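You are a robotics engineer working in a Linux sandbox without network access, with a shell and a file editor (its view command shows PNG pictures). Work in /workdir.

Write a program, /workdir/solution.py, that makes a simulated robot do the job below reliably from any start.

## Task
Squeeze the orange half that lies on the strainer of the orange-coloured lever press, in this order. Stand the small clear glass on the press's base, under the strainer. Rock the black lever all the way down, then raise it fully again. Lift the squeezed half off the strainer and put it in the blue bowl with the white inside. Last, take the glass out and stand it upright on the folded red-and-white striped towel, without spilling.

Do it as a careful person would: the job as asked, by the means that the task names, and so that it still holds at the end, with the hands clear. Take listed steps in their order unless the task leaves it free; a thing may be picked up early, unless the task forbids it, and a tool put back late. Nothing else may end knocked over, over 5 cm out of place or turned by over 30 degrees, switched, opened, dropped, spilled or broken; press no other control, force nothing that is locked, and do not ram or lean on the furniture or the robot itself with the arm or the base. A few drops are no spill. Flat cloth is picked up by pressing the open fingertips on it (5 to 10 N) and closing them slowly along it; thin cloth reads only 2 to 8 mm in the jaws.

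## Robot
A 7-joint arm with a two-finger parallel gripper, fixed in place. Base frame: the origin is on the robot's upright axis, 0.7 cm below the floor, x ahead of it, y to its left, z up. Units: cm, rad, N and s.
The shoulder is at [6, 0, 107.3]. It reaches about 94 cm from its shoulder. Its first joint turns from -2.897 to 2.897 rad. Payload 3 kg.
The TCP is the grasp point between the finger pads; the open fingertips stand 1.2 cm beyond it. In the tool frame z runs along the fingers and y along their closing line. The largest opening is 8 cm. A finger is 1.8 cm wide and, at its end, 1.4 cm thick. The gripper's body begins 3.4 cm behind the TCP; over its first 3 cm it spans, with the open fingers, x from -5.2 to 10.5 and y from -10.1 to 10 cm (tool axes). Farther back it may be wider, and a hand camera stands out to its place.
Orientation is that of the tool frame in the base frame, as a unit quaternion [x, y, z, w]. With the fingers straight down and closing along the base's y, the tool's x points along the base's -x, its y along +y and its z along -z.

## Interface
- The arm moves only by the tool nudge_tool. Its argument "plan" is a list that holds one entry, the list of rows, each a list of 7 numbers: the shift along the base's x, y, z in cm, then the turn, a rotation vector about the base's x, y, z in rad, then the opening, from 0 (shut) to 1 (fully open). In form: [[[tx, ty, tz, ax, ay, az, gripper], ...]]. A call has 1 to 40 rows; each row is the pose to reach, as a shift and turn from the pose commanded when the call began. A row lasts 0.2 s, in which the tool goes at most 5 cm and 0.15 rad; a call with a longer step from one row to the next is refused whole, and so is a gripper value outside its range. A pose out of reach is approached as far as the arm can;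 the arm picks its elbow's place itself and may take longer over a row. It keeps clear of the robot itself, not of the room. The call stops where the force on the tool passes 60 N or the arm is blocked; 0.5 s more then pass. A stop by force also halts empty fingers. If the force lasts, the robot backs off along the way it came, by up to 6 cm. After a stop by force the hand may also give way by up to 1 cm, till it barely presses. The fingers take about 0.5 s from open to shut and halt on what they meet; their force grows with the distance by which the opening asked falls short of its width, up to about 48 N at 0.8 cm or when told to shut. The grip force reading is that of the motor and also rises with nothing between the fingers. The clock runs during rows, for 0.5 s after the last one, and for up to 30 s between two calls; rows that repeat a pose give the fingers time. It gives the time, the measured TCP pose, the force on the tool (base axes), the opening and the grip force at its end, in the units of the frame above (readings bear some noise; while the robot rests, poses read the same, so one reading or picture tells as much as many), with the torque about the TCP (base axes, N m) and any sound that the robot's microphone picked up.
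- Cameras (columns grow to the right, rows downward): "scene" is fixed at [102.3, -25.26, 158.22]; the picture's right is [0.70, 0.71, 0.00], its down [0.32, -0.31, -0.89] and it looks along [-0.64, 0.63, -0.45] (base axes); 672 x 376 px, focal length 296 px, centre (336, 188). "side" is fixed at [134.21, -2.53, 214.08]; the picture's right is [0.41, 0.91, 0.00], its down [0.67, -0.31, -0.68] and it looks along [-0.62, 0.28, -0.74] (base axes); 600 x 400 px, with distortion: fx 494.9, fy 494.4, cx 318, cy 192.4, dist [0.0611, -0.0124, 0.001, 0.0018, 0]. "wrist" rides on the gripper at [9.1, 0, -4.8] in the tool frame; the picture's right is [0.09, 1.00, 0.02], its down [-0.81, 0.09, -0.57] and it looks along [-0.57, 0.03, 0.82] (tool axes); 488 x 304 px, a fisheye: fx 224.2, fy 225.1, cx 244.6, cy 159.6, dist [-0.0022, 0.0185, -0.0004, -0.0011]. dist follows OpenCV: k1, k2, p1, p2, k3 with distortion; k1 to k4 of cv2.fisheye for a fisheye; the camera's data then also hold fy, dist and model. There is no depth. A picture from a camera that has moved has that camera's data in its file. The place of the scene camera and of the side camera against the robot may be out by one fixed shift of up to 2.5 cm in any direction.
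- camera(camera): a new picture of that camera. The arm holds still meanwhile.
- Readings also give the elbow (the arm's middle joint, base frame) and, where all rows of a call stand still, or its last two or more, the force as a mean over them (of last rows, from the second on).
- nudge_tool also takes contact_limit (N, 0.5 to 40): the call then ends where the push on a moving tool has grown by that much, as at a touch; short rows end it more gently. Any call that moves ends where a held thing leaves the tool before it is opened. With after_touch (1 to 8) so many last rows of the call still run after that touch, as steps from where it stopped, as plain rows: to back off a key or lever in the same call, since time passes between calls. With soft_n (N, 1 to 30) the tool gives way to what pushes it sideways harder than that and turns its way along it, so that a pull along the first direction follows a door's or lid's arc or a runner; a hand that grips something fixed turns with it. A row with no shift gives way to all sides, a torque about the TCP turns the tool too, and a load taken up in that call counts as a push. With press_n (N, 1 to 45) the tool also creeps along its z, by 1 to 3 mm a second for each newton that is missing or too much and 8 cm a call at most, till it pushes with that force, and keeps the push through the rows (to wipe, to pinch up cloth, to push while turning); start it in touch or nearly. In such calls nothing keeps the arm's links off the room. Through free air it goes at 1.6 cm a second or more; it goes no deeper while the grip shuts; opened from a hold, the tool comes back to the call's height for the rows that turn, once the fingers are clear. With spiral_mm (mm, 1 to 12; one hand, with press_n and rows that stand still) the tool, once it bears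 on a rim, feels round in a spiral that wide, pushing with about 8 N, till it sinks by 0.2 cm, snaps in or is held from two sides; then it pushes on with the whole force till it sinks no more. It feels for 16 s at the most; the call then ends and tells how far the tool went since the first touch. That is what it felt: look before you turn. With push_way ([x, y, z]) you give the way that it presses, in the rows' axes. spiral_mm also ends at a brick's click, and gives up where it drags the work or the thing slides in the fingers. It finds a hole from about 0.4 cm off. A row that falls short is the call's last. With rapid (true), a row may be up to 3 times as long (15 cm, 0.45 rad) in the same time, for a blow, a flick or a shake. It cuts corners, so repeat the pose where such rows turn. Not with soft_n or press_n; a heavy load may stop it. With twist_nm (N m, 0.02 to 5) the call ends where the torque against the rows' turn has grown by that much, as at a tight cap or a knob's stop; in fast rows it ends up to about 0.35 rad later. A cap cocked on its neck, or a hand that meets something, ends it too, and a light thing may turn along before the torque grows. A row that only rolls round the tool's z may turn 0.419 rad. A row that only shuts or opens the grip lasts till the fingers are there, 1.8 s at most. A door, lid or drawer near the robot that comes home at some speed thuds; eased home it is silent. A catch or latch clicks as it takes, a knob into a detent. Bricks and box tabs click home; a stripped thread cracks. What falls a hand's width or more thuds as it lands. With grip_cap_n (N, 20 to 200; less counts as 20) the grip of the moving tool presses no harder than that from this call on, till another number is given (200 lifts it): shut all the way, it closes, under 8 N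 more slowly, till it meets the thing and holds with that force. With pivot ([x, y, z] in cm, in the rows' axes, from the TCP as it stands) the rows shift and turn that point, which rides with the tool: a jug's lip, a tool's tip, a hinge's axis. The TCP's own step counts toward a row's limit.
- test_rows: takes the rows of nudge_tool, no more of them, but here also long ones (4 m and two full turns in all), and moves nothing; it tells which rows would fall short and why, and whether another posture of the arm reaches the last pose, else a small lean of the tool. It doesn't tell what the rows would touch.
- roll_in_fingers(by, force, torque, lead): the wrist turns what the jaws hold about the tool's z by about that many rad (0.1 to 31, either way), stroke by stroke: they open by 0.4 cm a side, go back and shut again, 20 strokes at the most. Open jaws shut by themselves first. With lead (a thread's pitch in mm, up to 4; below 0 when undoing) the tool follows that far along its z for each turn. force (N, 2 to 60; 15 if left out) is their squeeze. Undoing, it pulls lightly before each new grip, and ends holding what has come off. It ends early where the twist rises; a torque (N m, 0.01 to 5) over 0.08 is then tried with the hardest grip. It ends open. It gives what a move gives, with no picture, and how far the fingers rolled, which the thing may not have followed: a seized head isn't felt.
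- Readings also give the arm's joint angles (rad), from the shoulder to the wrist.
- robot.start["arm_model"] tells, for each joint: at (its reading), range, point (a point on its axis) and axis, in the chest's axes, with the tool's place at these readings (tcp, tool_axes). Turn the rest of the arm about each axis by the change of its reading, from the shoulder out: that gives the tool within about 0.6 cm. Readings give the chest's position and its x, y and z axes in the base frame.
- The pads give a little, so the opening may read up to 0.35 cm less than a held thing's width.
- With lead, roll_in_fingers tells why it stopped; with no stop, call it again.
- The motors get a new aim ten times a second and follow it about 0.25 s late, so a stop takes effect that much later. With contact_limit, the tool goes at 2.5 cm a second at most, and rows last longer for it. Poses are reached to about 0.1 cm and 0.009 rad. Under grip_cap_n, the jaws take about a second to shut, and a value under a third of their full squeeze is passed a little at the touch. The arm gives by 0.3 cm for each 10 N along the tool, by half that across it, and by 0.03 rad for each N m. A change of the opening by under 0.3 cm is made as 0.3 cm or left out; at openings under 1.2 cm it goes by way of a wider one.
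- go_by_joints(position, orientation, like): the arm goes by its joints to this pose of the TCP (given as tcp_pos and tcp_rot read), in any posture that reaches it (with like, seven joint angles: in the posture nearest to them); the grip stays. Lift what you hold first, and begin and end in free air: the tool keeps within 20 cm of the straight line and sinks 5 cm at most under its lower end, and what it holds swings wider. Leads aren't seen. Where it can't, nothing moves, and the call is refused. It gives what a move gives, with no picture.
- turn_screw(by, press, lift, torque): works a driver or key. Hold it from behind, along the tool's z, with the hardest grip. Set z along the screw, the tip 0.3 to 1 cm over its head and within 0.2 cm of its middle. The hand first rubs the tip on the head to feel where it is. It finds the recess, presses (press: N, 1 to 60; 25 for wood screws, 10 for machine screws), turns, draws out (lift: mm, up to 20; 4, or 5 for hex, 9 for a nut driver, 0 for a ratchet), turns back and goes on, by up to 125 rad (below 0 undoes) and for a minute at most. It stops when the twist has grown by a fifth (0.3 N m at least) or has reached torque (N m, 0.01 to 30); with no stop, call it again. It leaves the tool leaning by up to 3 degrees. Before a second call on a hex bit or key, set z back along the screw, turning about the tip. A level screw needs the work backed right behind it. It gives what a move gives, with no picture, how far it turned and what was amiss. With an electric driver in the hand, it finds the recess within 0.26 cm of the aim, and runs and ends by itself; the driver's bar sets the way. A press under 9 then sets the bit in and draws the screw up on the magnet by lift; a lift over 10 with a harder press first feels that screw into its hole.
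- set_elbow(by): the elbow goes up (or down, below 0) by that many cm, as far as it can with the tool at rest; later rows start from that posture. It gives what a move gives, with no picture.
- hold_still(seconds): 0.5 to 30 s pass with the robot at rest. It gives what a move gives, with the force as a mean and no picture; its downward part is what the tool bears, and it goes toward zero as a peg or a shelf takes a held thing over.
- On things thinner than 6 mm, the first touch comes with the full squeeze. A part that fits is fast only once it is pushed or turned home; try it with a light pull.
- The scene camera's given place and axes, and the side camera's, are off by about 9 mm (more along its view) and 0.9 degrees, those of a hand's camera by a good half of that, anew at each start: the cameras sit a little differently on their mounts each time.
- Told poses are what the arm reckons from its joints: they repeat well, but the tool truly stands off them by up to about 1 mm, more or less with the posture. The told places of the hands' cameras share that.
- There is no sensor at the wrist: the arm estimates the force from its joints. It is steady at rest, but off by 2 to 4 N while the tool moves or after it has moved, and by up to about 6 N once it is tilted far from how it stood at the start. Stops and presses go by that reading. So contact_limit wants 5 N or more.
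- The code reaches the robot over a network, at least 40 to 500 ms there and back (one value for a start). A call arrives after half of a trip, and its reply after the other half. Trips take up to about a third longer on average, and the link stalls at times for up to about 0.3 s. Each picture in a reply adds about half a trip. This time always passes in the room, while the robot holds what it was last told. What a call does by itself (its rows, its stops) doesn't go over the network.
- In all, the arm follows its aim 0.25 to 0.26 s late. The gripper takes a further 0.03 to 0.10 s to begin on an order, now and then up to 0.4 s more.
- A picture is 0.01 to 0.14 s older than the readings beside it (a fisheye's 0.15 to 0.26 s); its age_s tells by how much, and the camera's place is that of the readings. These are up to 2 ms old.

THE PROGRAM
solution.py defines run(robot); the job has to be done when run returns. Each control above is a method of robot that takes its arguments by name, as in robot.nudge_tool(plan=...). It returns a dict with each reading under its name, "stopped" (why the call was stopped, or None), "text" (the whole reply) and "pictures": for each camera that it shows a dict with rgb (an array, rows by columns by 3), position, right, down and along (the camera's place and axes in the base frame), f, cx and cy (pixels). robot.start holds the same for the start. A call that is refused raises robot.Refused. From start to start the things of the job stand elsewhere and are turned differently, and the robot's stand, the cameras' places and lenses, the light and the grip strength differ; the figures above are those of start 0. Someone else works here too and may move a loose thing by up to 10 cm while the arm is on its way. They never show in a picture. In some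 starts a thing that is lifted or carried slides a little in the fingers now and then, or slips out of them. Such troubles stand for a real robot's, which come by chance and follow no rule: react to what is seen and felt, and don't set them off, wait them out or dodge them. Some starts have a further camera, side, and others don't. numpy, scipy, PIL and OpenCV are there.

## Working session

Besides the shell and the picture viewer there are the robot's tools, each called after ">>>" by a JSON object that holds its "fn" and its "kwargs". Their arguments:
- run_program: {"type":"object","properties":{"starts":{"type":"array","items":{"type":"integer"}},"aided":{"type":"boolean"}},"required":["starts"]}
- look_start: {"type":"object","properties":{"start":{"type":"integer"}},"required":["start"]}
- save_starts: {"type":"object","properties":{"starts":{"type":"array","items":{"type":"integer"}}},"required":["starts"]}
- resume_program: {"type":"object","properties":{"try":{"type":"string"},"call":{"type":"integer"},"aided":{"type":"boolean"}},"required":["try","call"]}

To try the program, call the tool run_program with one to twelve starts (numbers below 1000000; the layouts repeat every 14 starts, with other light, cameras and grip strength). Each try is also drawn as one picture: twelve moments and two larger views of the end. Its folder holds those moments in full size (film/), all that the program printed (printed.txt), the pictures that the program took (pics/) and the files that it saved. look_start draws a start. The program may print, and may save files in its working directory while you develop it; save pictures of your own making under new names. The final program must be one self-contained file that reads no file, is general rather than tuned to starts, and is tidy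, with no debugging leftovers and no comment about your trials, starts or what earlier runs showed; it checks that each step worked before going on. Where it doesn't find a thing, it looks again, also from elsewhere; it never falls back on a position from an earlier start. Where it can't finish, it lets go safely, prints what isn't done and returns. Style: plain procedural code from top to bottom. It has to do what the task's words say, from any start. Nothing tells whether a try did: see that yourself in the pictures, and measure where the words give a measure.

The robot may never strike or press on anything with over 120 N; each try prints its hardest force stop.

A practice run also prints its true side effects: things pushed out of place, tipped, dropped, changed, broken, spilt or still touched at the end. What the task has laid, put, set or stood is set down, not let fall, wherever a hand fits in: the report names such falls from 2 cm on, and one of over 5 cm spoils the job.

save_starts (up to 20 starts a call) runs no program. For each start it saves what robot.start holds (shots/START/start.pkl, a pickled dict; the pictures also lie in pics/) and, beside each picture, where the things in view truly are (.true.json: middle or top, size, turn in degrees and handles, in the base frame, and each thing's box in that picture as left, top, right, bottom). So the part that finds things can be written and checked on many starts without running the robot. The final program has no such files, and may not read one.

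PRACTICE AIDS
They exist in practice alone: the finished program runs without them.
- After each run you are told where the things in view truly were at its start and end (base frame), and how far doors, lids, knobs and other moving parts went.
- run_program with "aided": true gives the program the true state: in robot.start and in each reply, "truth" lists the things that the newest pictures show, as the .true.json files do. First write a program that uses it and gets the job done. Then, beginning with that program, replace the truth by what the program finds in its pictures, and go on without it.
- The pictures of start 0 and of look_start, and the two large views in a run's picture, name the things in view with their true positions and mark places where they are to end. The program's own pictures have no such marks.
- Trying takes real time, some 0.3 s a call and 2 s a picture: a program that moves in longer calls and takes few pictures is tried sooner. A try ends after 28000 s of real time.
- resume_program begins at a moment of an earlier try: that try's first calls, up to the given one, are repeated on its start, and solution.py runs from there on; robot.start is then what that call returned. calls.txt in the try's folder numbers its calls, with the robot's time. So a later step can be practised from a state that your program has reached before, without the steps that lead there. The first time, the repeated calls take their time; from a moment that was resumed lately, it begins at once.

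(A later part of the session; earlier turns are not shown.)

```bash
cd /workdir/dev && cat parts/d_cam.py parts/e_find.py
```

```text
# ---------------------------------------------------------------- cameras

def project(view, points):
    """Pixel (column, row) of each point; far outside the picture where the camera can't see it."""
    x, y, z = np.moveaxis(to_local(view["frame"], points), -1, 0)
    lens, radius = view["lens"], np.hypot(x, y) + 1e-9
    angle = np.arctan2(radius, z)
    k = lens.get("dist", np.zeros(4))
    if lens.get("model") == "fisheye":
        seen, spread = angle < 1.05, angle * np.polyval([*k[::-1], 1], angle ** 2)
    else:
        seen, spread = angle < 1.0, np.tan(angle) * np.polyval([k[1], k[0], 1], np.tan(angle) ** 2)
    pixels = np.stack([lens["cx"] + lens["f"] * spread * x / radius,
                       lens["cy"] + lens.get("fy", lens["f"]) * spread * y / radius], -1) - 0.5
    return np.where(seen[..., None], pixels, -1e4)


def sample(view, layer, points):
    """The values of a picture-sized layer where the points appear; 0 outside the picture."""
    pixels = project(view, points).astype(np.float32).reshape(-1, points.shape[-2], 2)
    values = cv2.remap(layer, pixels[..., 0], pixels[..., 1], cv2.INTER_LINEAR)
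    return values.reshape(points.shape[:-1] + layer.shape[2:])


def blur(image, sigma):
    return cv2.GaussianBlur(image.astype(np.float32), (0, 0), sigma)


def ramp(value, zero, one):
    return np.clip((value - zero) / (one - zero), 0, 1).astype(np.float32)


def corrected(frame, mount):
    """A hand camera's frame, given the error of its mount (shift, then turn, in its own axes)."""
    return to_world(frame, mount[:3]), frame[1] @ Rotation.from_rotvec(mount[3:]).as_matrix()


def make_view(job, picture, on_hand):
    """A picture with its camera, the pixels that aren't hidden by the hand, and how much each is of each colour."""
    told = np.array(picture["position"], float), np.c_[picture["right"], picture["down"], picture["along"]]
    rgb = np.asarray(picture["rgb"], np.float32)
    view = {"lens": picture, "told": told, "frame": corrected(told, job["mount"]) if on_hand else told, "rgb": rgb}
    hidden = np.zeros(rgb.shape[:2], np.uint8)
    if on_hand:
        inner = job["reading"]["opening"] / 2
        for side in (-1, 1):
            corners = [[x, side * (inner + y), z] for x in (-1.1, 1.1) for z in np.linspace(1.2, -3.4, 6)
                       for y in (0, 1.9 - 0.4 * z)]
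            pixels = project(view, to_world(job["pose"], corners))
            cv2.fillConvexPoly(hidden, cv2.convexHull(pixels[pixels[:, 0] > -1e3].astype(np.int32)), 1)
        hidden = cv2.dilate(hidden, np.ones((15, 15), np.uint8))
    view["open"] = (1 - hidden).astype(np.float32)
    red, green, blue = np.moveaxis(np.log(blur(rgb, 0.6) + 6), -1, 0)
    warm, yellow = red - green, green - blue
    view["orange"] = ramp(warm, 0.15, 0.3) * ramp(yellow - 0.6 * warm, -0.03, 0.1)
    view["red"] = ramp(warm, 0.25, 0.45) * ramp(yellow - 0.5 * warm, 0.05, -0.05)
    view["green"] = ramp(blur(warm, 1), -0.07, -0.2) * ramp(blur(yellow, 1), -0.2, -0.1) * ramp(rgb[..., 0], 130, 90)
    haze, brightness = haze_and_brightness(blur(rgb, 0.7), view["green"])
    view["white"] = ramp(np.hypot(warm, yellow - 0.06), 0.33, 0.23) * ramp(brightness, 0.3, 0.6)
    view["blue"] = ramp(blue - red, -0.3, 0.3)
    view["glassy"] = np.dstack([haze, brightness, view["open"]]).astype(np.float32)
    view["fruity"] = np.dstack([red, green, blue, view["orange"], view["open"]])
    return view


def haze_and_brightness(rgb, green):
    """The mix of colours in which the stone's grain cancels and grey haze stands out; brightness against the stone's."""
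    green = cv2.erode(blur(green, 3), np.ones((21, 21), np.uint8))
    stone = green >= min(0.2, np.percentile(green, 97))
    colour = np.median(rgb[stone], 0) + 1
    grain = np.cov((rgb - blur(rgb, 5))[stone].T) + 0.02 * np.eye(3)
    mix = np.linalg.solve(grain, 1.4 * colour[1] - colour)
    return rgb @ mix / np.sqrt(mix @ grain @ mix), np.log((rgb.max(2) + 3) / colour[1])


def look(job, camera="wrist"):
    return make_view(job, job["robot"].camera(camera=camera)["pictures"][camera], camera == "wrist")


def grid(centre, half, step):
    """A level square of points round the centre."""
    ticks = np.arange(-int(half / step), int(half / step) + 1) * step
    x, y = np.meshgrid(ticks, ticks)
    return centre + np.stack([x, y, np.zeros_like(x)], -1)


def evidence(views, layer_of, points):
    """The mean of a layer over the views that see each point."""
    total = sum(sample(view, np.dstack([layer_of(view) * view["open"], view["open"]]), points) for view in views)
    return total[..., 0] / np.maximum(total[..., 1], 1)


def match(layers, points, half, angles=(0.0,)):
    """Where templates fit grids of scores best; layers holds (scores, shape(x, y)). Gives the fit and its frame."""
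    step = points[0, 1, 0] - points[0, 0, 0]
    best = -np.inf, None
    for angle in angles:
        x, y, _ = np.moveaxis(grid(np.zeros(3), half, step) @ turn_z(angle), -1, 0)
        fit = 0
        for scores, shape in layers:
            template = shape(x, y).astype(np.float32)
            fit += cv2.filter2D(scores.astype(np.float32), -1, template / np.abs(template).sum() / len(layers),
                                borderType=cv2.BORDER_CONSTANT)
        if fit.max() > best[0]:
            best = fit.max(), (points.reshape(-1, 3)[fit.argmax()], turn_z(angle))
    return best


def inside_and_border(distance, border):
    """A template that is 1 inside a shape and -1 in a border round it."""
    return np.clip(-2 * distance, -1, 1) * (distance < border)


def grain_matches(job, views, leeway):
    """Spots of the stone's grain that two views share. Gives for each the two views' numbers and their rays to it."""
    step, patch = 0.2, 18
    wide = patch + int(leeway / step)
    points = grid(at_height(to_world(job["room"], [-55, 30, 0]), job["counter"]), 64, step)
    maps, usable = [], []
    for view in views:
        green = np.log(view["rgb"][..., 1] + 10)
        flat = sample(view, green, points)
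        maps.append(blur(flat, 1) - blur(flat, 5))
        steep = apart(points, view["frame"][0]) < 1.8 * (view["frame"][0][2] - job["counter"])
        stone = sample(view, ramp(blur(view["green"], 3), 0.1, 0.3) * view["open"], points) * steep
        usable.append(cv2.blur(stone * on_counter(job, points), (2 * patch, 2 * patch)) > 0.95)
    numbers, rays = [], []
    for row, column in itertools.product(range(wide, len(points) - wide, 2 * patch), repeat=2):
        for a, b in itertools.combinations([k for k in range(len(views)) if usable[k][row, column]], 2):
            likeness = cv2.matchTemplate(maps[b][row - wide:row + wide, column - wide:column + wide],
                                         maps[a][row - patch:row + patch, column - patch:column + patch],
                                         cv2.TM_CCOEFF_NORMED)
            if likeness.max() > 0.55:
                y, x = np.subtract(ndimage.center_of_mass(ramp(likeness / likeness.max(), 0.8, 1)), wide - patch) * step
                numbers.append((a, b))
                rays.append((to_local(views[a]["frame"], points[row, column]),
                             to_local(views[b]["frame"], points[row, column] + [x, y, 0])))
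    return np.array(numbers), np.array(rays)


def calibrate(job, views):
    """Measure the counter's height and the error of the wrist camera's mount, and correct the views. True if it fits."""
    def misfit(values):
        frames = [corrected(view["told"], values[:6]) for view in views]
        eyes = np.array([frame[0] for frame in frames])[numbers]
        lines = np.einsum("nkab,nkb->nka", np.array([frame[1] for frame in frames])[numbers], rays)
        spots = eyes + lines * (values[6] - eyes[..., 2:]) / lines[..., 2:]
        return np.r_[(spots[:, 0, :2] - spots[:, 1, :2]).ravel(), 0.2 * values[:3], 10 * values[3:6]]

    for leeway in (4.5, 1.2):
        numbers, rays = grain_matches(job, views, leeway)
        if len(rays) < 20:
            return False
        fit = optimize.least_squares(misfit, np.r_[job["mount"], job["counter"]], loss="soft_l1", f_scale=0.1, x_scale="jac")
        job["mount"], job["counter"] = fit.x[:6], fit.x[6]
        for view in views:
            view["frame"] = corrected(view["told"], job["mount"])
    job["fit"] = len(rays), np.median(np.abs(fit.fun)), np.percentile(np.abs(fit.fun), 95)
    return np.median(np.abs(fit.fun)) < 0.15


def climb(score, start, steps):
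    """The best values near start, and their score. The score function takes many rows of values at once."""
    moves = np.array(list(itertools.product(*[np.arange(-2, 3) * step if step else [0] for step in steps])))
    for scale in (1, 1, 0.5, 0.25):
        tried = start + scale * moves
        scores = score(tried)
        start = tried[np.argmax(scores)]
    return start, scores.max()


# ---------------------------------------------------------------- finding things

def find_press(job, views):
    """The press's frame to a centimetre or two, from level cuts through its base, column and fruit; or None."""
    def cut(height):
        return evidence(views, lambda view: view["orange"] - view["green"], points + height * UP)

    points = grid(at_height(job["shoulder"], job["counter"] + GRATE_HEIGHT), 115, 1.0)
    layers = [(3 * cut(0), lambda x, y: inside_and_border(outside_base(x, y), 3) * (np.hypot(x, y) > GRATE_RADIUS)),
              (0.5 * cut(9), lambda x, y: np.hypot(x, y - HINGE[1]) < 2.5),
              (0.5 * cut(15), lambda x, y: (np.hypot(x, y - HINGE[1]) < 2.5) | (np.hypot(x, y) < 3))]
    fit, frame = match(layers, points, 25, np.arange(0, 360, 4) * DEG)
    job["fit"] = fit
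    return frame if fit > 0.35 else None


def find_room(job, views):
    """The frame at the corner where the counter's front edge meets the half wall, or None."""
    def corner(x, y):
        distance = np.maximum(x, -y)
        return np.clip(-distance, -1, 1) * (np.abs(distance) < 10) * (x > -100) * (y < 55)

    press = job["press"]
    points = grid(at_height(press[0], job["counter"]), 110, 1.0)
    scores = evidence(views, lambda view: 2 * view["green"] + view["orange"] + view["red"], points)
    scores = np.minimum(2 * scores, 2) - evidence(views, lambda view: view["open"], points)
    fit, frame = match([(scores, corner)], points, 102, azimuth(press[1][:, 0]) + np.arange(-45, 46, 1.5) * DEG)
    return frame if fit > 0.25 else None


def find_towel(job, views, around, half):
    """The middle of the striped towel, on the counter, or None."""
    def square(x, y):
        return inside_and_border(outside_rectangle(x, y, (-TOWEL_HALF, TOWEL_HALF), (-TOWEL_HALF, TOWEL_HALF)) / 3, 1.1)

    points = grid(at_height(around, job["counter"] + 0.7 * TOWEL_HEIGHT), half, 0.4)
    red = evidence(views, lambda view: view["red"], points) * on_counter(job, points)
    cloth = cv2.morphologyEx(red, cv2.MORPH_CLOSE, cv2.getStructuringElement(cv2.MORPH_ELLIPSE, (9, 9)))
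    scores = cloth - evidence(views, lambda view: view["green"], points)
    fit, frame = match([(scores, square)], points, 15, np.arange(0, 90, 3) * DEG)
    job["fit"] = fit
    return at_height(frame[0], job["counter"]) if fit > 0.45 else None


def over_stripes(job):
    """True if the towel's red shows through the held glass."""
    view = look(job)
    below = at_height(drawn_back(job["pose"], -2)[0], job["counter"] + TOWEL_HEIGHT)
    return sample(view, view["red"], grid(below, 3, 0.3)).mean() > 0.1


def find_bowl(job, views, around, half):
    """The middle of the bowl, on the counter, or None. In the plane of its rim it is a white disc in a blue ring."""
    def ring(x, y):
        out = np.hypot(x, y) - BOWL_RADIUS + 0.35
        return out * np.exp(-(out / 0.45) ** 2)

    points = grid(at_height(around, job["counter"] + BOWL_HEIGHT), half, 0.2)
    white = evidence(views, lambda view: view["white"] - view["green"], points) * on_counter(job, points)
    layers = [(white, lambda x, y: inside_and_border(np.hypot(x, y) - BOWL_RADIUS + 0.3, 2)),
              (4 * evidence(views, lambda view: view["blue"] - 0.5, points), ring)]
    fit, frame = match(layers, points, 10)
    job["fit"] = fit
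    return at_height(frame[0], job["counter"]) if fit > 0.45 else None


def press_fits(views, height, places):
    """How well the edges of the base and the grate show for each place (x, y, turn) of the press."""
    normals = np.array([heading(angle) for angle in np.arange(5, 360, 10) * DEG])
    x, front, back = BASE_HALF_WIDTH - BASE_CORNER, BASE_FRONT + BASE_CORNER, BASE_BACK - BASE_CORNER
    corners = np.where(normals > 0, [x, back, 0], [-x, front, 0]) + BASE_CORNER * normals
    sides = np.array([[side * BASE_HALF_WIDTH, y, 0] for side in (-1, 1) for y in np.linspace(front, back, 14)])
    outward = np.r_[normals, np.sign(sides) * [1, 0, 0], -normals]
    edge = np.r_[corners, sides, GRATE_RADIUS * normals]
    turns = Rotation.from_rotvec(places[:, 2:] * UP).as_matrix().transpose(0, 2, 1)
    points, outward = edge @ turns + (places * [1, 1, 0] + height * UP)[:, None], outward @ turns
    total, count = 0, 30
    for view in views:
        toward = view["frame"][0] - points
        # The near side of the base is outlined by its lower edge, the far side by its upper one.
        sunk = np.where((toward * outward).sum(2) > 0, 1.5, 0.3) * (np.arange(len(edge)) < len(edge) - len(normals))
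        span = outward * np.linalg.norm(toward, axis=2, keepdims=True) / 120
        inner, outer = (sample(view, np.dstack([blur(view["orange"], 1.2), view["open"]]),
                               points - sunk[..., None] * UP + sign * span) for sign in (-1, 1))
        seen = inner[..., 1] * outer[..., 1]
        total, count = total + (seen * (inner - outer)[..., 0]).sum(1), count + seen.sum(1)
    return total / count


def fit_press(job, views, rough):
    """The press's frame to a millimetre or two, if it stands at about the rough one; or None."""
    if rough is None:
        return None
    height = job["counter"] + GRATE_HEIGHT
    place = [rough[0][0], rough[0][1], azimuth(rough[1][:, 0])]
    for scale in (0.6, 0.15):
        place, fit = climb(lambda places: press_fits(views, height, places), place, scale * np.array([1, 1, 4 * DEG]))
    job["fit"] = fit
    return (at_height(place, height), turn_z(place[2])) if fit > 0.25 else None


def note_press(job, frame):
    job["press"], job["grate"], job["orange"] = frame, frame[0], to_world(frame, SEAT)


def find_grate(job, views, around, half):
    """The middle of the grate, or None. If several views show that the press has been moved, it is noted anew."""
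    frame = fit_press(job, views, job["press"])
    if frame and apart(frame[0], around) < 0.7:
        return around
    frame = len(views) > 1 and fit_press(job, views, find_press(job, views))
    if not frame or apart(frame[0], around) > half:
        return None
    note_press(job, frame)
    return frame[0]


def even_mean(totals, counts, doubt):
    """The mean score along outlines, given by parts; less where the parts differ or little of them is seen."""
    weight = counts.sum(1) + doubt
    mean = totals.sum(1) / weight
    return mean - 0.7 * np.abs(totals - mean[:, None] * counts).sum(1) / weight


def places_round(job, around, half, step):
    places = grid(around, half, step).reshape(-1, 3)
    return onto_ground(job, places[on_counter(job, places) | (apart(places, around) < 1)])


def best_of(candidates, fits, expected, steps):
    """The candidate (x, y, ...) that fits(rows, roughly) best, refined, and its fit. The expected place is favoured."""
    def score(rows, roughly=False):
        return fits(rows, roughly) + 0.1 * ramp(apart(rows[:, :3], expected), 1.5, 0.7)

    rough = np.concatenate([score(rows, True) for rows in np.array_split(candidates, 1 + len(candidates) // 2000)])
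    results = []
    for _ in range(5):
        start = candidates[np.argmax(rough)]
        results.append(climb(score, start, steps))
        rough[apart(candidates, start) < 1.2] = -1
    return max(results, key=lambda result: result[1])


def glass_outline(eye, glasses):
    """Points on the outline of each glass (x, y, z, height), and the way out from its axis at each.

    They come in five groups of ten: the near and the far half of the rim, the foot and the two flanks.
    """
    feet, tall = glasses[:, :3], glasses[:, 3:]
    toward = eye - feet
    waist = FOOT_RATIO * tall + (RIM_RATIO - FOOT_RATIO) * toward[:, 2:]
    flank = np.arccos(np.clip(waist / (apart(eye, feet)[:, None] + 1e-6), 0, 0.9))
    level = np.r_[np.ones(20), np.zeros(10), np.tile(np.linspace(0.05, 0.8, 10), 2)]
    angle = azimuth(toward.T)[:, None] + np.r_[np.arange(-81, 270, 18) * DEG, np.zeros(30)]
    angle += flank * np.r_[np.zeros(20), np.linspace(-0.9, 0.9, 10), np.repeat([-1, 1], 10)]
    outward = np.stack([np.cos(angle), np.sin(angle), np.zeros_like(angle)], -1)
    radius = FOOT_RATIO + (RIM_RATIO - FOOT_RATIO) * level
    return feet[:, None] + tall[..., None] * (radius[:, None] * outward + level[:, None] * UP), outward


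def behind_strainer(job, eye, points):
    seat = to_world(job["press"], SEAT)
    part = (seat[2] - eye[2]) / (points[..., 2:] - eye[2] + 1e-6)
    return (apart(eye + part * (points - eye), seat) < RING_RADIUS + 0.5) & (part[..., 0] > 0)


def glass_fits(job, views, glasses, leeway):
    """How clearly and evenly the outline of each glass shows. Glass is hazy over the dark stone and dims what is bright."""
    def glassier(here, beside):
        bright = ramp(beside[..., 1], 0.4, 0.55)
        change = np.tanh((here - beside)[..., :2] / [3, -0.12])
        return (1 - bright) * change[..., 0] + bright * change[..., 1]

    total, count = 0, 0
    for view in views:
        eye = view["frame"][0]
        points, outward = glass_outline(eye, glasses)
        wall, outside = (sample(view, view["glassy"], points + out * outward) for out in (-0.07 - leeway, 0.3 + leeway))
        shows = glassier(wall, outside)
        if not leeway:
            mouth = sample(view, view["glassy"], (points - 0.5 * outward)[:, :20])
            shows[:, :20] = 0.8 * shows[:, :20] + 0.4 * glassier(wall[:, :20], mouth)
        seen = wall[..., 2] * outside[..., 2] * ~behind_strainer(job, eye, points)
        total, count = total + (seen * shows).reshape(-1, 5, 10).sum(2), count + seen.reshape(-1, 5, 10).sum(2)
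    return even_mean(total, count, 6 + 3 * len(views))


def find_glass(job, views, around, half):
    """The middle of the standing glass's foot, or None. With five views or more its height is measured too."""
    step = 0.3 if half < 10 else 0.6
    feet = places_round(job, around, half, step)
    found, fit = best_of(np.c_[feet, np.full(len(feet), job["glass height"])],
                         lambda rows, roughly: glass_fits(job, views, rows, roughly * (step - 0.3)),
                         around, [step / 3, step / 3, 0, 0.2 * (len(views) > 4)])
    job["fit"] = fit, 0
    if fit < 0.37:
        return None
    job["glass height"] = found[3]
    return found[:3]


def orange_fits(views, halves):
    """How clearly each half (x, y, z, 1 for dome up or -1 for dome down) shows: orange, with an edge all round."""
    up = halves[:, 3:]
    centres = halves[:, :3] + ORANGE_RADIUS * (up < 0) * UP
    angle = np.arange(5, 360, 10)[:, None] * DEG
    total, count = 0, 0
    for view in views:
        toward = (view["frame"][0] - centres)[:, None]
        distance = np.linalg.norm(toward, axis=2, keepdims=True)
        across = unit(np.cross(UP, toward))
        outward = unit(np.cos(angle) * across + np.sin(angle) * np.cross(toward / distance, across)
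                       + ORANGE_RADIUS * toward / distance ** 2)
        on_dome = (outward[..., 2] * up > 0)[..., None]
        points = centres[:, None] + ORANGE_RADIUS * np.where(on_dome, outward, unit(outward * [1, 1, 0]))
        deep, inner, outer = (sample(view, view["fruity"], points + out * outward) for out in (-1.0, -0.35, 0.35))
        edge = np.tanh(np.linalg.norm((inner - outer)[..., :3], axis=2) / 0.2)
        seen = inner[..., 4] * outer[..., 4]
        total = total + (seen * edge * deep[..., 3] * inner[..., 3]).reshape(-1, 6, 6).sum(2)
        count = count + seen.reshape(-1, 6, 6).sum(2)
    return even_mean(total, count, 6 + len(views))


def find_orange(job, views, around, half):
    """The point under the middle of the orange half, in the bowl, on the strainer or wherever it lies; or None."""
    job["fit"] = evidence(views, lambda view: view["orange"], grid(job["bowl"] + 3.5 * UP, 2.5, 0.25)).mean()
    if evidence(views, lambda view: view["orange"], grid(job["bowl"] + 3.5 * UP, 2.5, 0.25)).mean() > 0.4:
        return job["bowl"]
    feet, seat = places_round(job, around, half, 0.4), to_world(job["press"], SEAT)
    feet[apart(feet, seat) < RING_RADIUS, 2] = seat[2]
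    halves = np.concatenate([np.c_[feet, np.full(len(feet), up)] for up in (1, -1)])
    found, fit = best_of(halves, lambda rows, _: orange_fits(views, rows), around, [0.15, 0.15, 0, 0])
    job["fit"] = fit, found[3]
    return found[:3] if fit > 0.45 else None


def update(job, name, views, half):
    """Look for a thing up to `half` from where it was last seen and note its place. True if it was found."""
    find = {"grate": find_grate, "glass": find_glass, "towel": find_towel, "bowl": find_bowl, "orange": find_orange}
    place = find[name](job, views, job[name], half)
    if place is not None:
        job[name] = place
    return place is not None
```

```bash
cd /workdir/dev && cat parts/f_survey.py parts/g_task.py
```

```text
# ---------------------------------------------------------------- looking round

def look_at(job, target, swing, distance, dip, camera_up=False):
    """A wrist picture of the target from about this far, this steeply and this much to the side; or None."""
    options = []
    for yaw, far, steep in itertools.product(np.array([0, -15, 15, -35, 35]) * DEG, (1, 0.8, 1.25, 1.6),
                                             np.array([0, -14, 14, -28, 28]) * DEG):
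        pitch = dip + steep + (-CAMERA_TILT if camera_up else CAMERA_TILT)
        axes = aim(bearing(job, target) + swing + yaw, pitch, camera_up)
        eye = job["eye"][0] + far * distance * job["eye"][1][:, 2]
        options.append((3 * abs(yaw) + 4 * abs(np.log(far)) + 3 * abs(steep), [(target - axes @ eye, axes)]))
    return look(job) if begin_route(job, options, least_gap=3) else None


def search(job, name):
    """Find a thing that isn't where it was, looking from more and more places and further and further round."""
    views = []
    for swing, distance, dip, half in ((0, 30, 55, 0), (-35, 32, 50, 0), (35, 32, 50, 14), (0, 48, 65, 30),
                                       (-50, 45, 55, 45), (50, 45, 55, 60)):
        view = look_at(job, at_height(job[name], job["counter"] + 3), swing * DEG, distance, dip * DEG)
        views += [view] if view else []
        if view and half and update(job, name, views, half):
            return
    raise Failure("I can't find the " + name)


def stayed(job, name, tolerance):
    """With a full hand, see whether the target ahead is still in its place; if it doesn't show, look from higher up."""
    place, start, views = job[name], job["pose"], [look(job)]
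    while not update(job, name, views, 25):
        if len(views) > 3:
            raise Failure("I can't find the " + name)
        options = [(abs(back - 6) / 5 - rise / 2, [shifted(drawn_back(job["pose"], back), rise * UP)])
                   for back in (0, 6, 10) for rise in (0, 4, 8)]
        if not carry(job, onward_route(job, options), 1.2):
            return False
        views.append(look(job))
    return apart(job[name], place) < tolerance and carry(job, [start], 1.2)


def first_look(job):
    """Find the press and the counter roughly, turning the hand about if the first pictures don't show them."""
    pictures = job["robot"].start["pictures"]
    views = [make_view(job, picture, name == "wrist") for name, picture in pictures.items()]
    eye = views[list(pictures).index("wrist")]["told"]
    job["eye"] = to_local(job["pose"], eye[0]), job["pose"][1].T @ eye[1]
    position, axes = job["pose"]
    for turn in (0, 0.9, -0.9):
        if turn:
            glide(job, [(position, turn_z(turn) @ axes)])
            views += [look(job), look(job, "scene")]
        job["press"] = find_press(job, views)
        job["room"] = job["press"] and find_room(job, views)
        if job["room"]:
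            return True
    raise Failure("I can't find the press on the counter")


def survey(job):
    """Look over the counter with the wrist camera and measure where everything stands. Each round looks further afield."""
    views = []
    for along, depth, swing, distance, dip, camera_up in SURVEY:
        spot = [to_local(job["room"], job["press"][0])[0] + along, depth] + job["chance"].normal(0, job["afield"], 2)
        view = look_at(job, to_world(job["room"], [*spot, 0]), swing * DEG, distance, dip * DEG, camera_up)
        views += [view] if view else []
        if view and len(views) < 3:
            job["press"] = find_press(job, views) or job["press"]
            job["room"] = find_room(job, views) or job["room"]
    job["afield"] += 4
    press = calibrate(job, views) and fit_press(job, views, find_press(job, views))
    if not press:
        return False
    note_press(job, press)
    job["room"] = find_room(job, views) or job["room"]
    for name, find in (("towel", find_towel), ("bowl", find_bowl), ("glass", find_glass)):
        place = find(job, views, to_world(job["room"], [-60, 30, 0]), 70)
        if place is None:
            return False
        job[name] = place
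    return find_orange(job, views, job["orange"], 2) is not None


# ---------------------------------------------------------------- the glass

def deliver(job, name, ways, tolerance, step):
    """Carry the held thing up to a target, wherever that now is. Gives the rest of the way, or None if it slipped out."""
    for _ in range(ATTEMPTS):
        route = onward_route(job, ways(job, job["pose"]))
        if carry(job, route[:3], step) and stayed(job, name, tolerance):
            return route[3:]
        if not holding(job):
            return None
    raise Failure("the %s doesn't stay in one place" % name)


def glass_pose(job, foot, yaw, back=0.0, lift=0.0):
    """The hand round a glass standing at foot, or that far back from it and above it.

    The hand is nearly level with its camera on top, so that the strainer passes between the two.
    """
    tall = job["glass height"]
    height = np.clip(16.0 - job["eye"][0][0], tall - 2.0, tall - 1.2)
    short = max(0.5, RIM_RATIO * tall - 2.65)
    return foot - (short + back) * heading(yaw) + (height + lift) * UP, aim(yaw, 10 * DEG, camera_up=True)


def slants(job, point):
    """Ways for the level hand to face a point. The wrist stays off the counter only if it comes in at a slant."""
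    return bearing(job, point) - np.array([18, 30, 45, 62, 80, 100]) * DEG


def carried(job, pose):
    """This pose at the height at which the glass just clears the press's base and the towel."""
    return at_height(pose[0], glass_pose(job, job["grate"], 0, lift=1.2)[0][2]), pose[1]


def ways_to_grate(job, gripped):
    """Options for carrying the glass from where it was gripped to under the strainer."""
    grate, lifted = job["grate"], carried(job, gripped)
    yaws = azimuth(job["press"][1][:, 1]) - np.arange(-10, 81, 10) * DEG
    return [(back / 20, [lifted, drawn_back(lifted, back), glass_pose(job, grate, yaw, 12, 1.2),
                         glass_pose(job, grate, yaw, 0, 0.7)])
            for yaw in yaws for back in (0, 9) if 0.2 < np.sin(bearing(job, grate) - yaw) < 0.93]


def ways_to_towel(job, gripped):
    """Options for carrying the glass from where it was gripped to the towel and leaving it there."""
    lifted, options = shifted(carried(job, gripped), -0.5 * UP), []
    backs = (12, 17) if apart(gripped[0], job["grate"]) < 11 else (0, 9)
    for yaw, back, (short, nearer) in itertools.product(slants(job, job["towel"]), backs, ((12, 0), (8, 0), (8, 2.5))):
        top = job["towel"] + TOWEL_HEIGHT * UP - nearer * heading(bearing(job, job["towel"]))
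        options.append(((back - short) / 6 + 2 * nearer,
                        [lifted, drawn_back(lifted, back), glass_pose(job, top, yaw, short, 1.2),
                         glass_pose(job, top, yaw, 0, 1.0), glass_pose(job, top, yaw, 8)]))
    return options


def leave_glass(job, yaw, steps):
    """Back off from the glass through these steps of the approach, and see where it stands."""
    views = []
    for back, lift in steps[::-1]:
        glide(job, [glass_pose(job, job["glass"], yaw, back, lift)], 1.2)
        views.append(look(job))
    if len(views) < 2 or not (update(job, "glass", views, 4) or update(job, "glass", views, 13)):
        search(job, "glass")
    return views


def pick_up_glass(job, ways_on):
    """Close in on the glass in short steps, looking at it after each, and grip it. True if it is held."""
    planned, misses = job["glass"], 0
    options = [(penalty, [glass_pose(job, planned, yaw, *step) for step in (APPROACH[0], APPROACH[2], (0, 0))] + poses)
               for yaw in slants(job, planned) for penalty, poses in ways_on(job, glass_pose(job, planned, yaw))]
    route = begin_route(job, options, ignore=("glass",))
    if route is None:
        raise Failure("I can't reach the glass")
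    yaw = facing(route[0])
    for number, step in enumerate(APPROACH):
        if not feel_toward(job, glass_pose(job, job["glass"], yaw, *step)):
            break
        foot = find_glass(job, [look(job)], job["glass"], 4)
        if foot is not None and apart(foot, planned) < 1.2:
            job["glass"] = 0.7 * job["glass"] + 0.3 * foot
        elif (misses := misses + 1) > job["false alarms"]:
            break
    else:
        if feel_toward(job, glass_pose(job, job["glass"], yaw)) and grip(job, "glass", 200) > HELD_WIDTH:
            return True
        open_hand(job)
    leave_glass(job, yaw, APPROACH[:min(number + 1, 3)])
    job["false alarms"] = misses if apart(job["glass"], planned) < 1 else 0
    return False


def set_glass_down(job):
    """Lower the glass till it stands, unless it has slipped out, and open the hand."""
    yaw = facing(job["pose"])
    job["glass"] = onto_ground(job, job["pose"][0] - glass_pose(job, 0, yaw)[0])
    if holding(job):
        feel_toward(job, glass_pose(job, job["glass"], yaw, 0, -2.5), 0.15, 6)
    open_hand(job)


def stand_glass_under_strainer(job):
    if not pick_up_glass(job, ways_to_grate):
        return False
    rest = deliver(job, "grate", ways_to_grate, 0.7, 1.5)
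    if rest:
        feel_toward(job, rest[0])
    set_glass_down(job)
    leave_glass(job, facing(job["pose"]), APPROACH[:3])
    return apart(job["glass"], job["grate"]) < 1.3


def stand_glass_on_towel(job):
    if not pick_up_glass(job, ways_to_towel):
        return False
    for _ in range(2):
        rest = deliver(job, "towel", ways_to_towel, 1.5, 1.1)
        if not rest or not feel_toward(job, rest[0]) or over_stripes(job):
            break
    set_glass_down(job)
    if not update(job, "towel", leave_glass(job, facing(job["pose"]), APPROACH[:3]), 25):
        search(job, "towel")
    return apart(job["glass"], job["towel"]) < TOWEL_HALF - 3


# ---------------------------------------------------------------- the lever

def lever_poses(job, angles, pitches):
    """The hand on the handle at these angles of the lever; pitches are the hand's at the bottom and at the top."""
    press, radius = job["press"], LEVER_LENGTH - 3.0
    return [(to_world(press, HINGE + radius * np.array([0, -np.cos(angle), np.sin(angle)])),
             aim(azimuth(press[1][:, 1]), np.interp(angle, [0, LEVER_UP], pitches))) for angle in angles]


def lever_angle(job):
    _, y, z = to_local(job["press"], job["pose"][0]) - HINGE
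    return np.arctan2(z, -y)


def press_lever_home(job, pitches):
    """Swing the gripped lever down, then press on bit by bit till it goes no further. Gives the last angle asked."""
    asked, step, stalls = 4 * DEG, 0.8 * DEG, 0
    follow(job, lever_poses(job, np.linspace(lever_angle(job), asked, 8), pitches))
    while stalls < 2 and asked > -12 * DEG and not job["reading"]["stopped"]:
        before = lever_angle(job)
        origin, goal = lever_poses(job, [asked, asked - step], pitches)
        follow(job, [goal] * 2, origin)
        asked -= step
        stalls = stalls + 1 if before - lever_angle(job) < 0.3 * step else 0
    return lever_angle(job) if job["reading"]["stopped"] else asked


def glass_strayed(job):
    """True if the glass shows away from the grate."""
    foot = find_glass(job, [look(job)], job["grate"], 12)
    return foot is not None and apart(foot, job["grate"]) > 4


def rock_lever(job):
    if apart(job["glass"], job["grate"]) > 1.3 and not stand_glass_under_strainer(job):
        return False
    options = []
    for bottom, top in itertools.product(np.arange(45, 91, 7.5) * DEG, np.arange(30, 101, 10) * DEG):
        poses = lever_poses(job, np.linspace(LEVER_UP, -4 * DEG, 6), (bottom, top))
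        options.append((abs(top - bottom - 20 * DEG) + 2 * max(0, 65 * DEG - bottom),
                        [shifted(poses[0], -8 * poses[0][1][:, 2])] + poses))
    route = begin_route(job, options, ignore=("lever",))
    if route is None:
        raise Failure("I can't reach the lever")
    pitches = [np.arctan2(-axes[2, 2], -axes[2, 0]) for _, axes in (route[-1], route[1])]
    done = strayed = False
    if feel_toward(job, route[1]) and abs(grip(job, "lever", 200) - HANDLE_WIDTH) < 1:
        asked = 12 * DEG
        follow(job, lever_poses(job, np.linspace(LEVER_UP, asked, 32), pitches))
        strayed = not job["false alarms"] and glass_strayed(job)
        if not strayed:
            asked = press_lever_home(job, pitches)
            note(job, job["robot"].hold_still(seconds=2))
        bottom = lever_angle(job)
        poses = lever_poses(job, np.linspace(asked, min(bottom, 0) + LEVER_UP - 0.8 * DEG, 40), pitches)
        done = follow(job, poses, poses[0]) and bottom < 3 * DEG and job["reading"]["opening"] > HANDLE_WIDTH - 1
    open_hand(job)
    glide(job, route[:1])
    if not done:
        search(job, "grate")
        search(job, "glass")
        job["false alarms"] += strayed and apart(job["glass"], job["grate"]) < 1.3
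    return done


# ---------------------------------------------------------------- the orange

def on_strainer(job):
    return job["orange"][2] > job["counter"] + 10


def ways_to_orange(job):
    """Options for reaching the orange: from the front while it is under the plunger, else from above."""
    orange, options = job["orange"], []
    if on_strainer(job):
        for swing, pitch in itertools.product(np.array([0, -18, 18, -36, 36]) * DEG, np.array([45, 38]) * DEG):
            over = at_height(orange, job["grate"][2] + RING_TOP + 3.3), aim(azimuth(job["press"][1][:, 1]) + swing, pitch)
            options.append((abs(swing) + 5 * abs(pitch - 45 * DEG), [drawn_back(over, 11), over, shifted(over, -1.3 * UP)]))
    else:
        for swing, pitch in itertools.product(np.arange(-90, 91, 22.5) * DEG, np.array([90, 78, 66, 58]) * DEG):
            down = orange + 2.6 * UP, aim(bearing(job, orange) + swing, pitch)
            options.append((abs(swing) / 2 + 3 * abs(pitch - 76 * DEG),
                            [shifted(down, -back * down[1][:, 2]) for back in (13, 3.5, 0)]))
    return options


def ways_to_bowl(job, gripped):
    """Options for carrying the orange into the bowl, straight or round the front of the press, and coming out again."""
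    bowl, options = job["bowl"], []
    corner = to_world(job["press"], [12, -16, 14]), gripped[1]
    for swing, pitch in itertools.product(np.array([0, -20, 20, -40, 40, -65]) * DEG, np.arange(40, 89, 8) * DEG):
        down = bowl + np.interp(pitch / DEG, [40, 48, 56], [6.1, 4.7, 3.9]) * UP, aim(bearing(job, bowl) + swing, pitch)
        before, over = drawn_back((bowl + 17 * UP, down[1]), 6), (bowl + 11 * UP, down[1])
        penalty = abs(swing) + 20 * max(0, 56 * DEG - pitch) + 4 * abs(pitch - 64 * DEG)
        options += [(penalty + extra, [via, before, over, down, over, before]) for extra, via in ((0, gripped), (1, corner))]
    return options


def lose_orange(job):
    """Get clear of an orange that isn't in the fingers and see where it lies."""
    job["orange"] = onto_ground(job, job["pose"][0])
    if apart(job["pose"][0], job["grate"]) < 10:
        glide(job, [shifted(job["pose"], 0.5 * UP), shifted(drawn_back(job["pose"], 9), 2 * UP)], 1)
    open_hand(job, 4)
    glide(job, [shifted(job["pose"], max(0, job["counter"] + 15 - job["pose"][0][2]) * UP)])
    open_hand(job)
    search(job, "orange")


def rest_orange_on_ring(job):
    """In the strainer the fingers reach only the dome's slope. With the half on the front of the ring, they reach its rim."""
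    start = job["pose"]
    if grip(job, "orange", 30) > HELD_WIDTH:
        carry(job, [shifted(drawn_back(start, back), 1.2 * UP) for back in (0, 3.6)], 0.7)
        feel_toward(job, shifted(drawn_back(start, 3.6), 0.65 * UP), 0.15, 6)
        open_hand(job)
        feel_toward(job, shifted(drawn_back(start, 4.2), -0.55 * UP), 0.15, 6)


def pick_up_orange(job):
    seat = to_world(job["press"], SEAT)
    seated = on_strainer(job) and apart(job["orange"], seat) < 1.8
    planned = job["orange"] = seat if seated else job["orange"]
    route = begin_route(job, ways_to_orange(job))
    if route is None:
        raise Failure("I can't reach the orange half")
    before, over, down = route
    if not on_strainer(job) and (not update(job, "orange", [look(job)], 3) or apart(job["orange"], planned) > 1):
        return False
    feel_toward(job, over)
    if not feel_toward(job, shifted(down, -1.2 * UP), 0.15, 6):
        glide(job, [shifted(job["pose"], 0.1 * UP)], 0.5)
    if seated:
        rest_orange_on_ring(job)
    grip(job, "orange", 30)
    return carry(job, [(at_height(job["pose"][0], over[0][2]), over[1]), before], 1.2)


def put_orange_in_bowl(job):
    rest = pick_up_orange(job) and deliver(job, "bowl", ways_to_bowl, 0.6, 1.8)
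    if rest:
        feel_toward(job, rest[0], 0.3, 6)
        # Fingers that spread inside the bowl can wedge in it, so they open only a little and give way if they meet it.
        wanted = job["reading"]["opening"] + 0.6
        opening = open_hand(job, wanted)
        if opening < wanted - 0.2:
            open_hand(job, opening - 0.4)
        glide(job, rest[1:], 1.5)
        open_hand(job)
        job["orange"] = job["bowl"]
        if not update(job, "orange", [look(job)], 5):
            search(job, "orange")
    else:
        lose_orange(job)
    return apart(job["orange"], job["bowl"]) < BOWL_RADIUS - 2


# ---------------------------------------------------------------- the job

def let_go_safely(job):
    """Set down what is held right where it is, and draw the hand back from it."""
    if job["held"]:
        if job["held"] != "lever" and holding(job):
            feel_toward(job, (at_height(job["pose"][0], job["counter"] + 2), job["pose"][1]), 0.3, 6)
        open_hand(job, job["reading"]["opening"] + 1.2)
        glide(job, [shifted(job["pose"], -8 * job["pose"][1][:, 2])], 1)


def run(robot):
    start = robot.start
    model = start["arm_model"]
    low, high = np.array(model["range"], float).T
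    low[3] = STRAIGHT_ELBOW
    job = {"robot": robot, "shoulder": np.add(start["chest position"], model["point"][0]), "low": low, "high": high,
           "grip": 1.0, "held": None, "mount": np.zeros(6), "counter": USUAL_COUNTER, "glass height": GLASS_HEIGHT,
           "chance": np.random.default_rng(0), "afield": 0}
    note(job, start)
    steps = [(first_look, "finding the press"), (survey, "finding the other things"),
             (stand_glass_under_strainer, "standing the glass under the strainer"), (rock_lever, "rocking the lever"),
             (put_orange_in_bowl, "putting the orange half in the bowl"),
             (stand_glass_on_towel, "standing the glass on the towel")]
    for number, (step, _) in enumerate(steps):
        job["false alarms"] = 0
        try:
            if not any(step(job) for _ in range(ATTEMPTS)):
                raise Failure("it didn't work in %d attempts" % ATTEMPTS)
        except (Failure, robot.Refused) as trouble:
            print(f"Stopped: {trouble}. Not done: {', '.join(name for _, name in steps[number:])}.")
            let_go_safely(job)
            return
    print("Done.")
```

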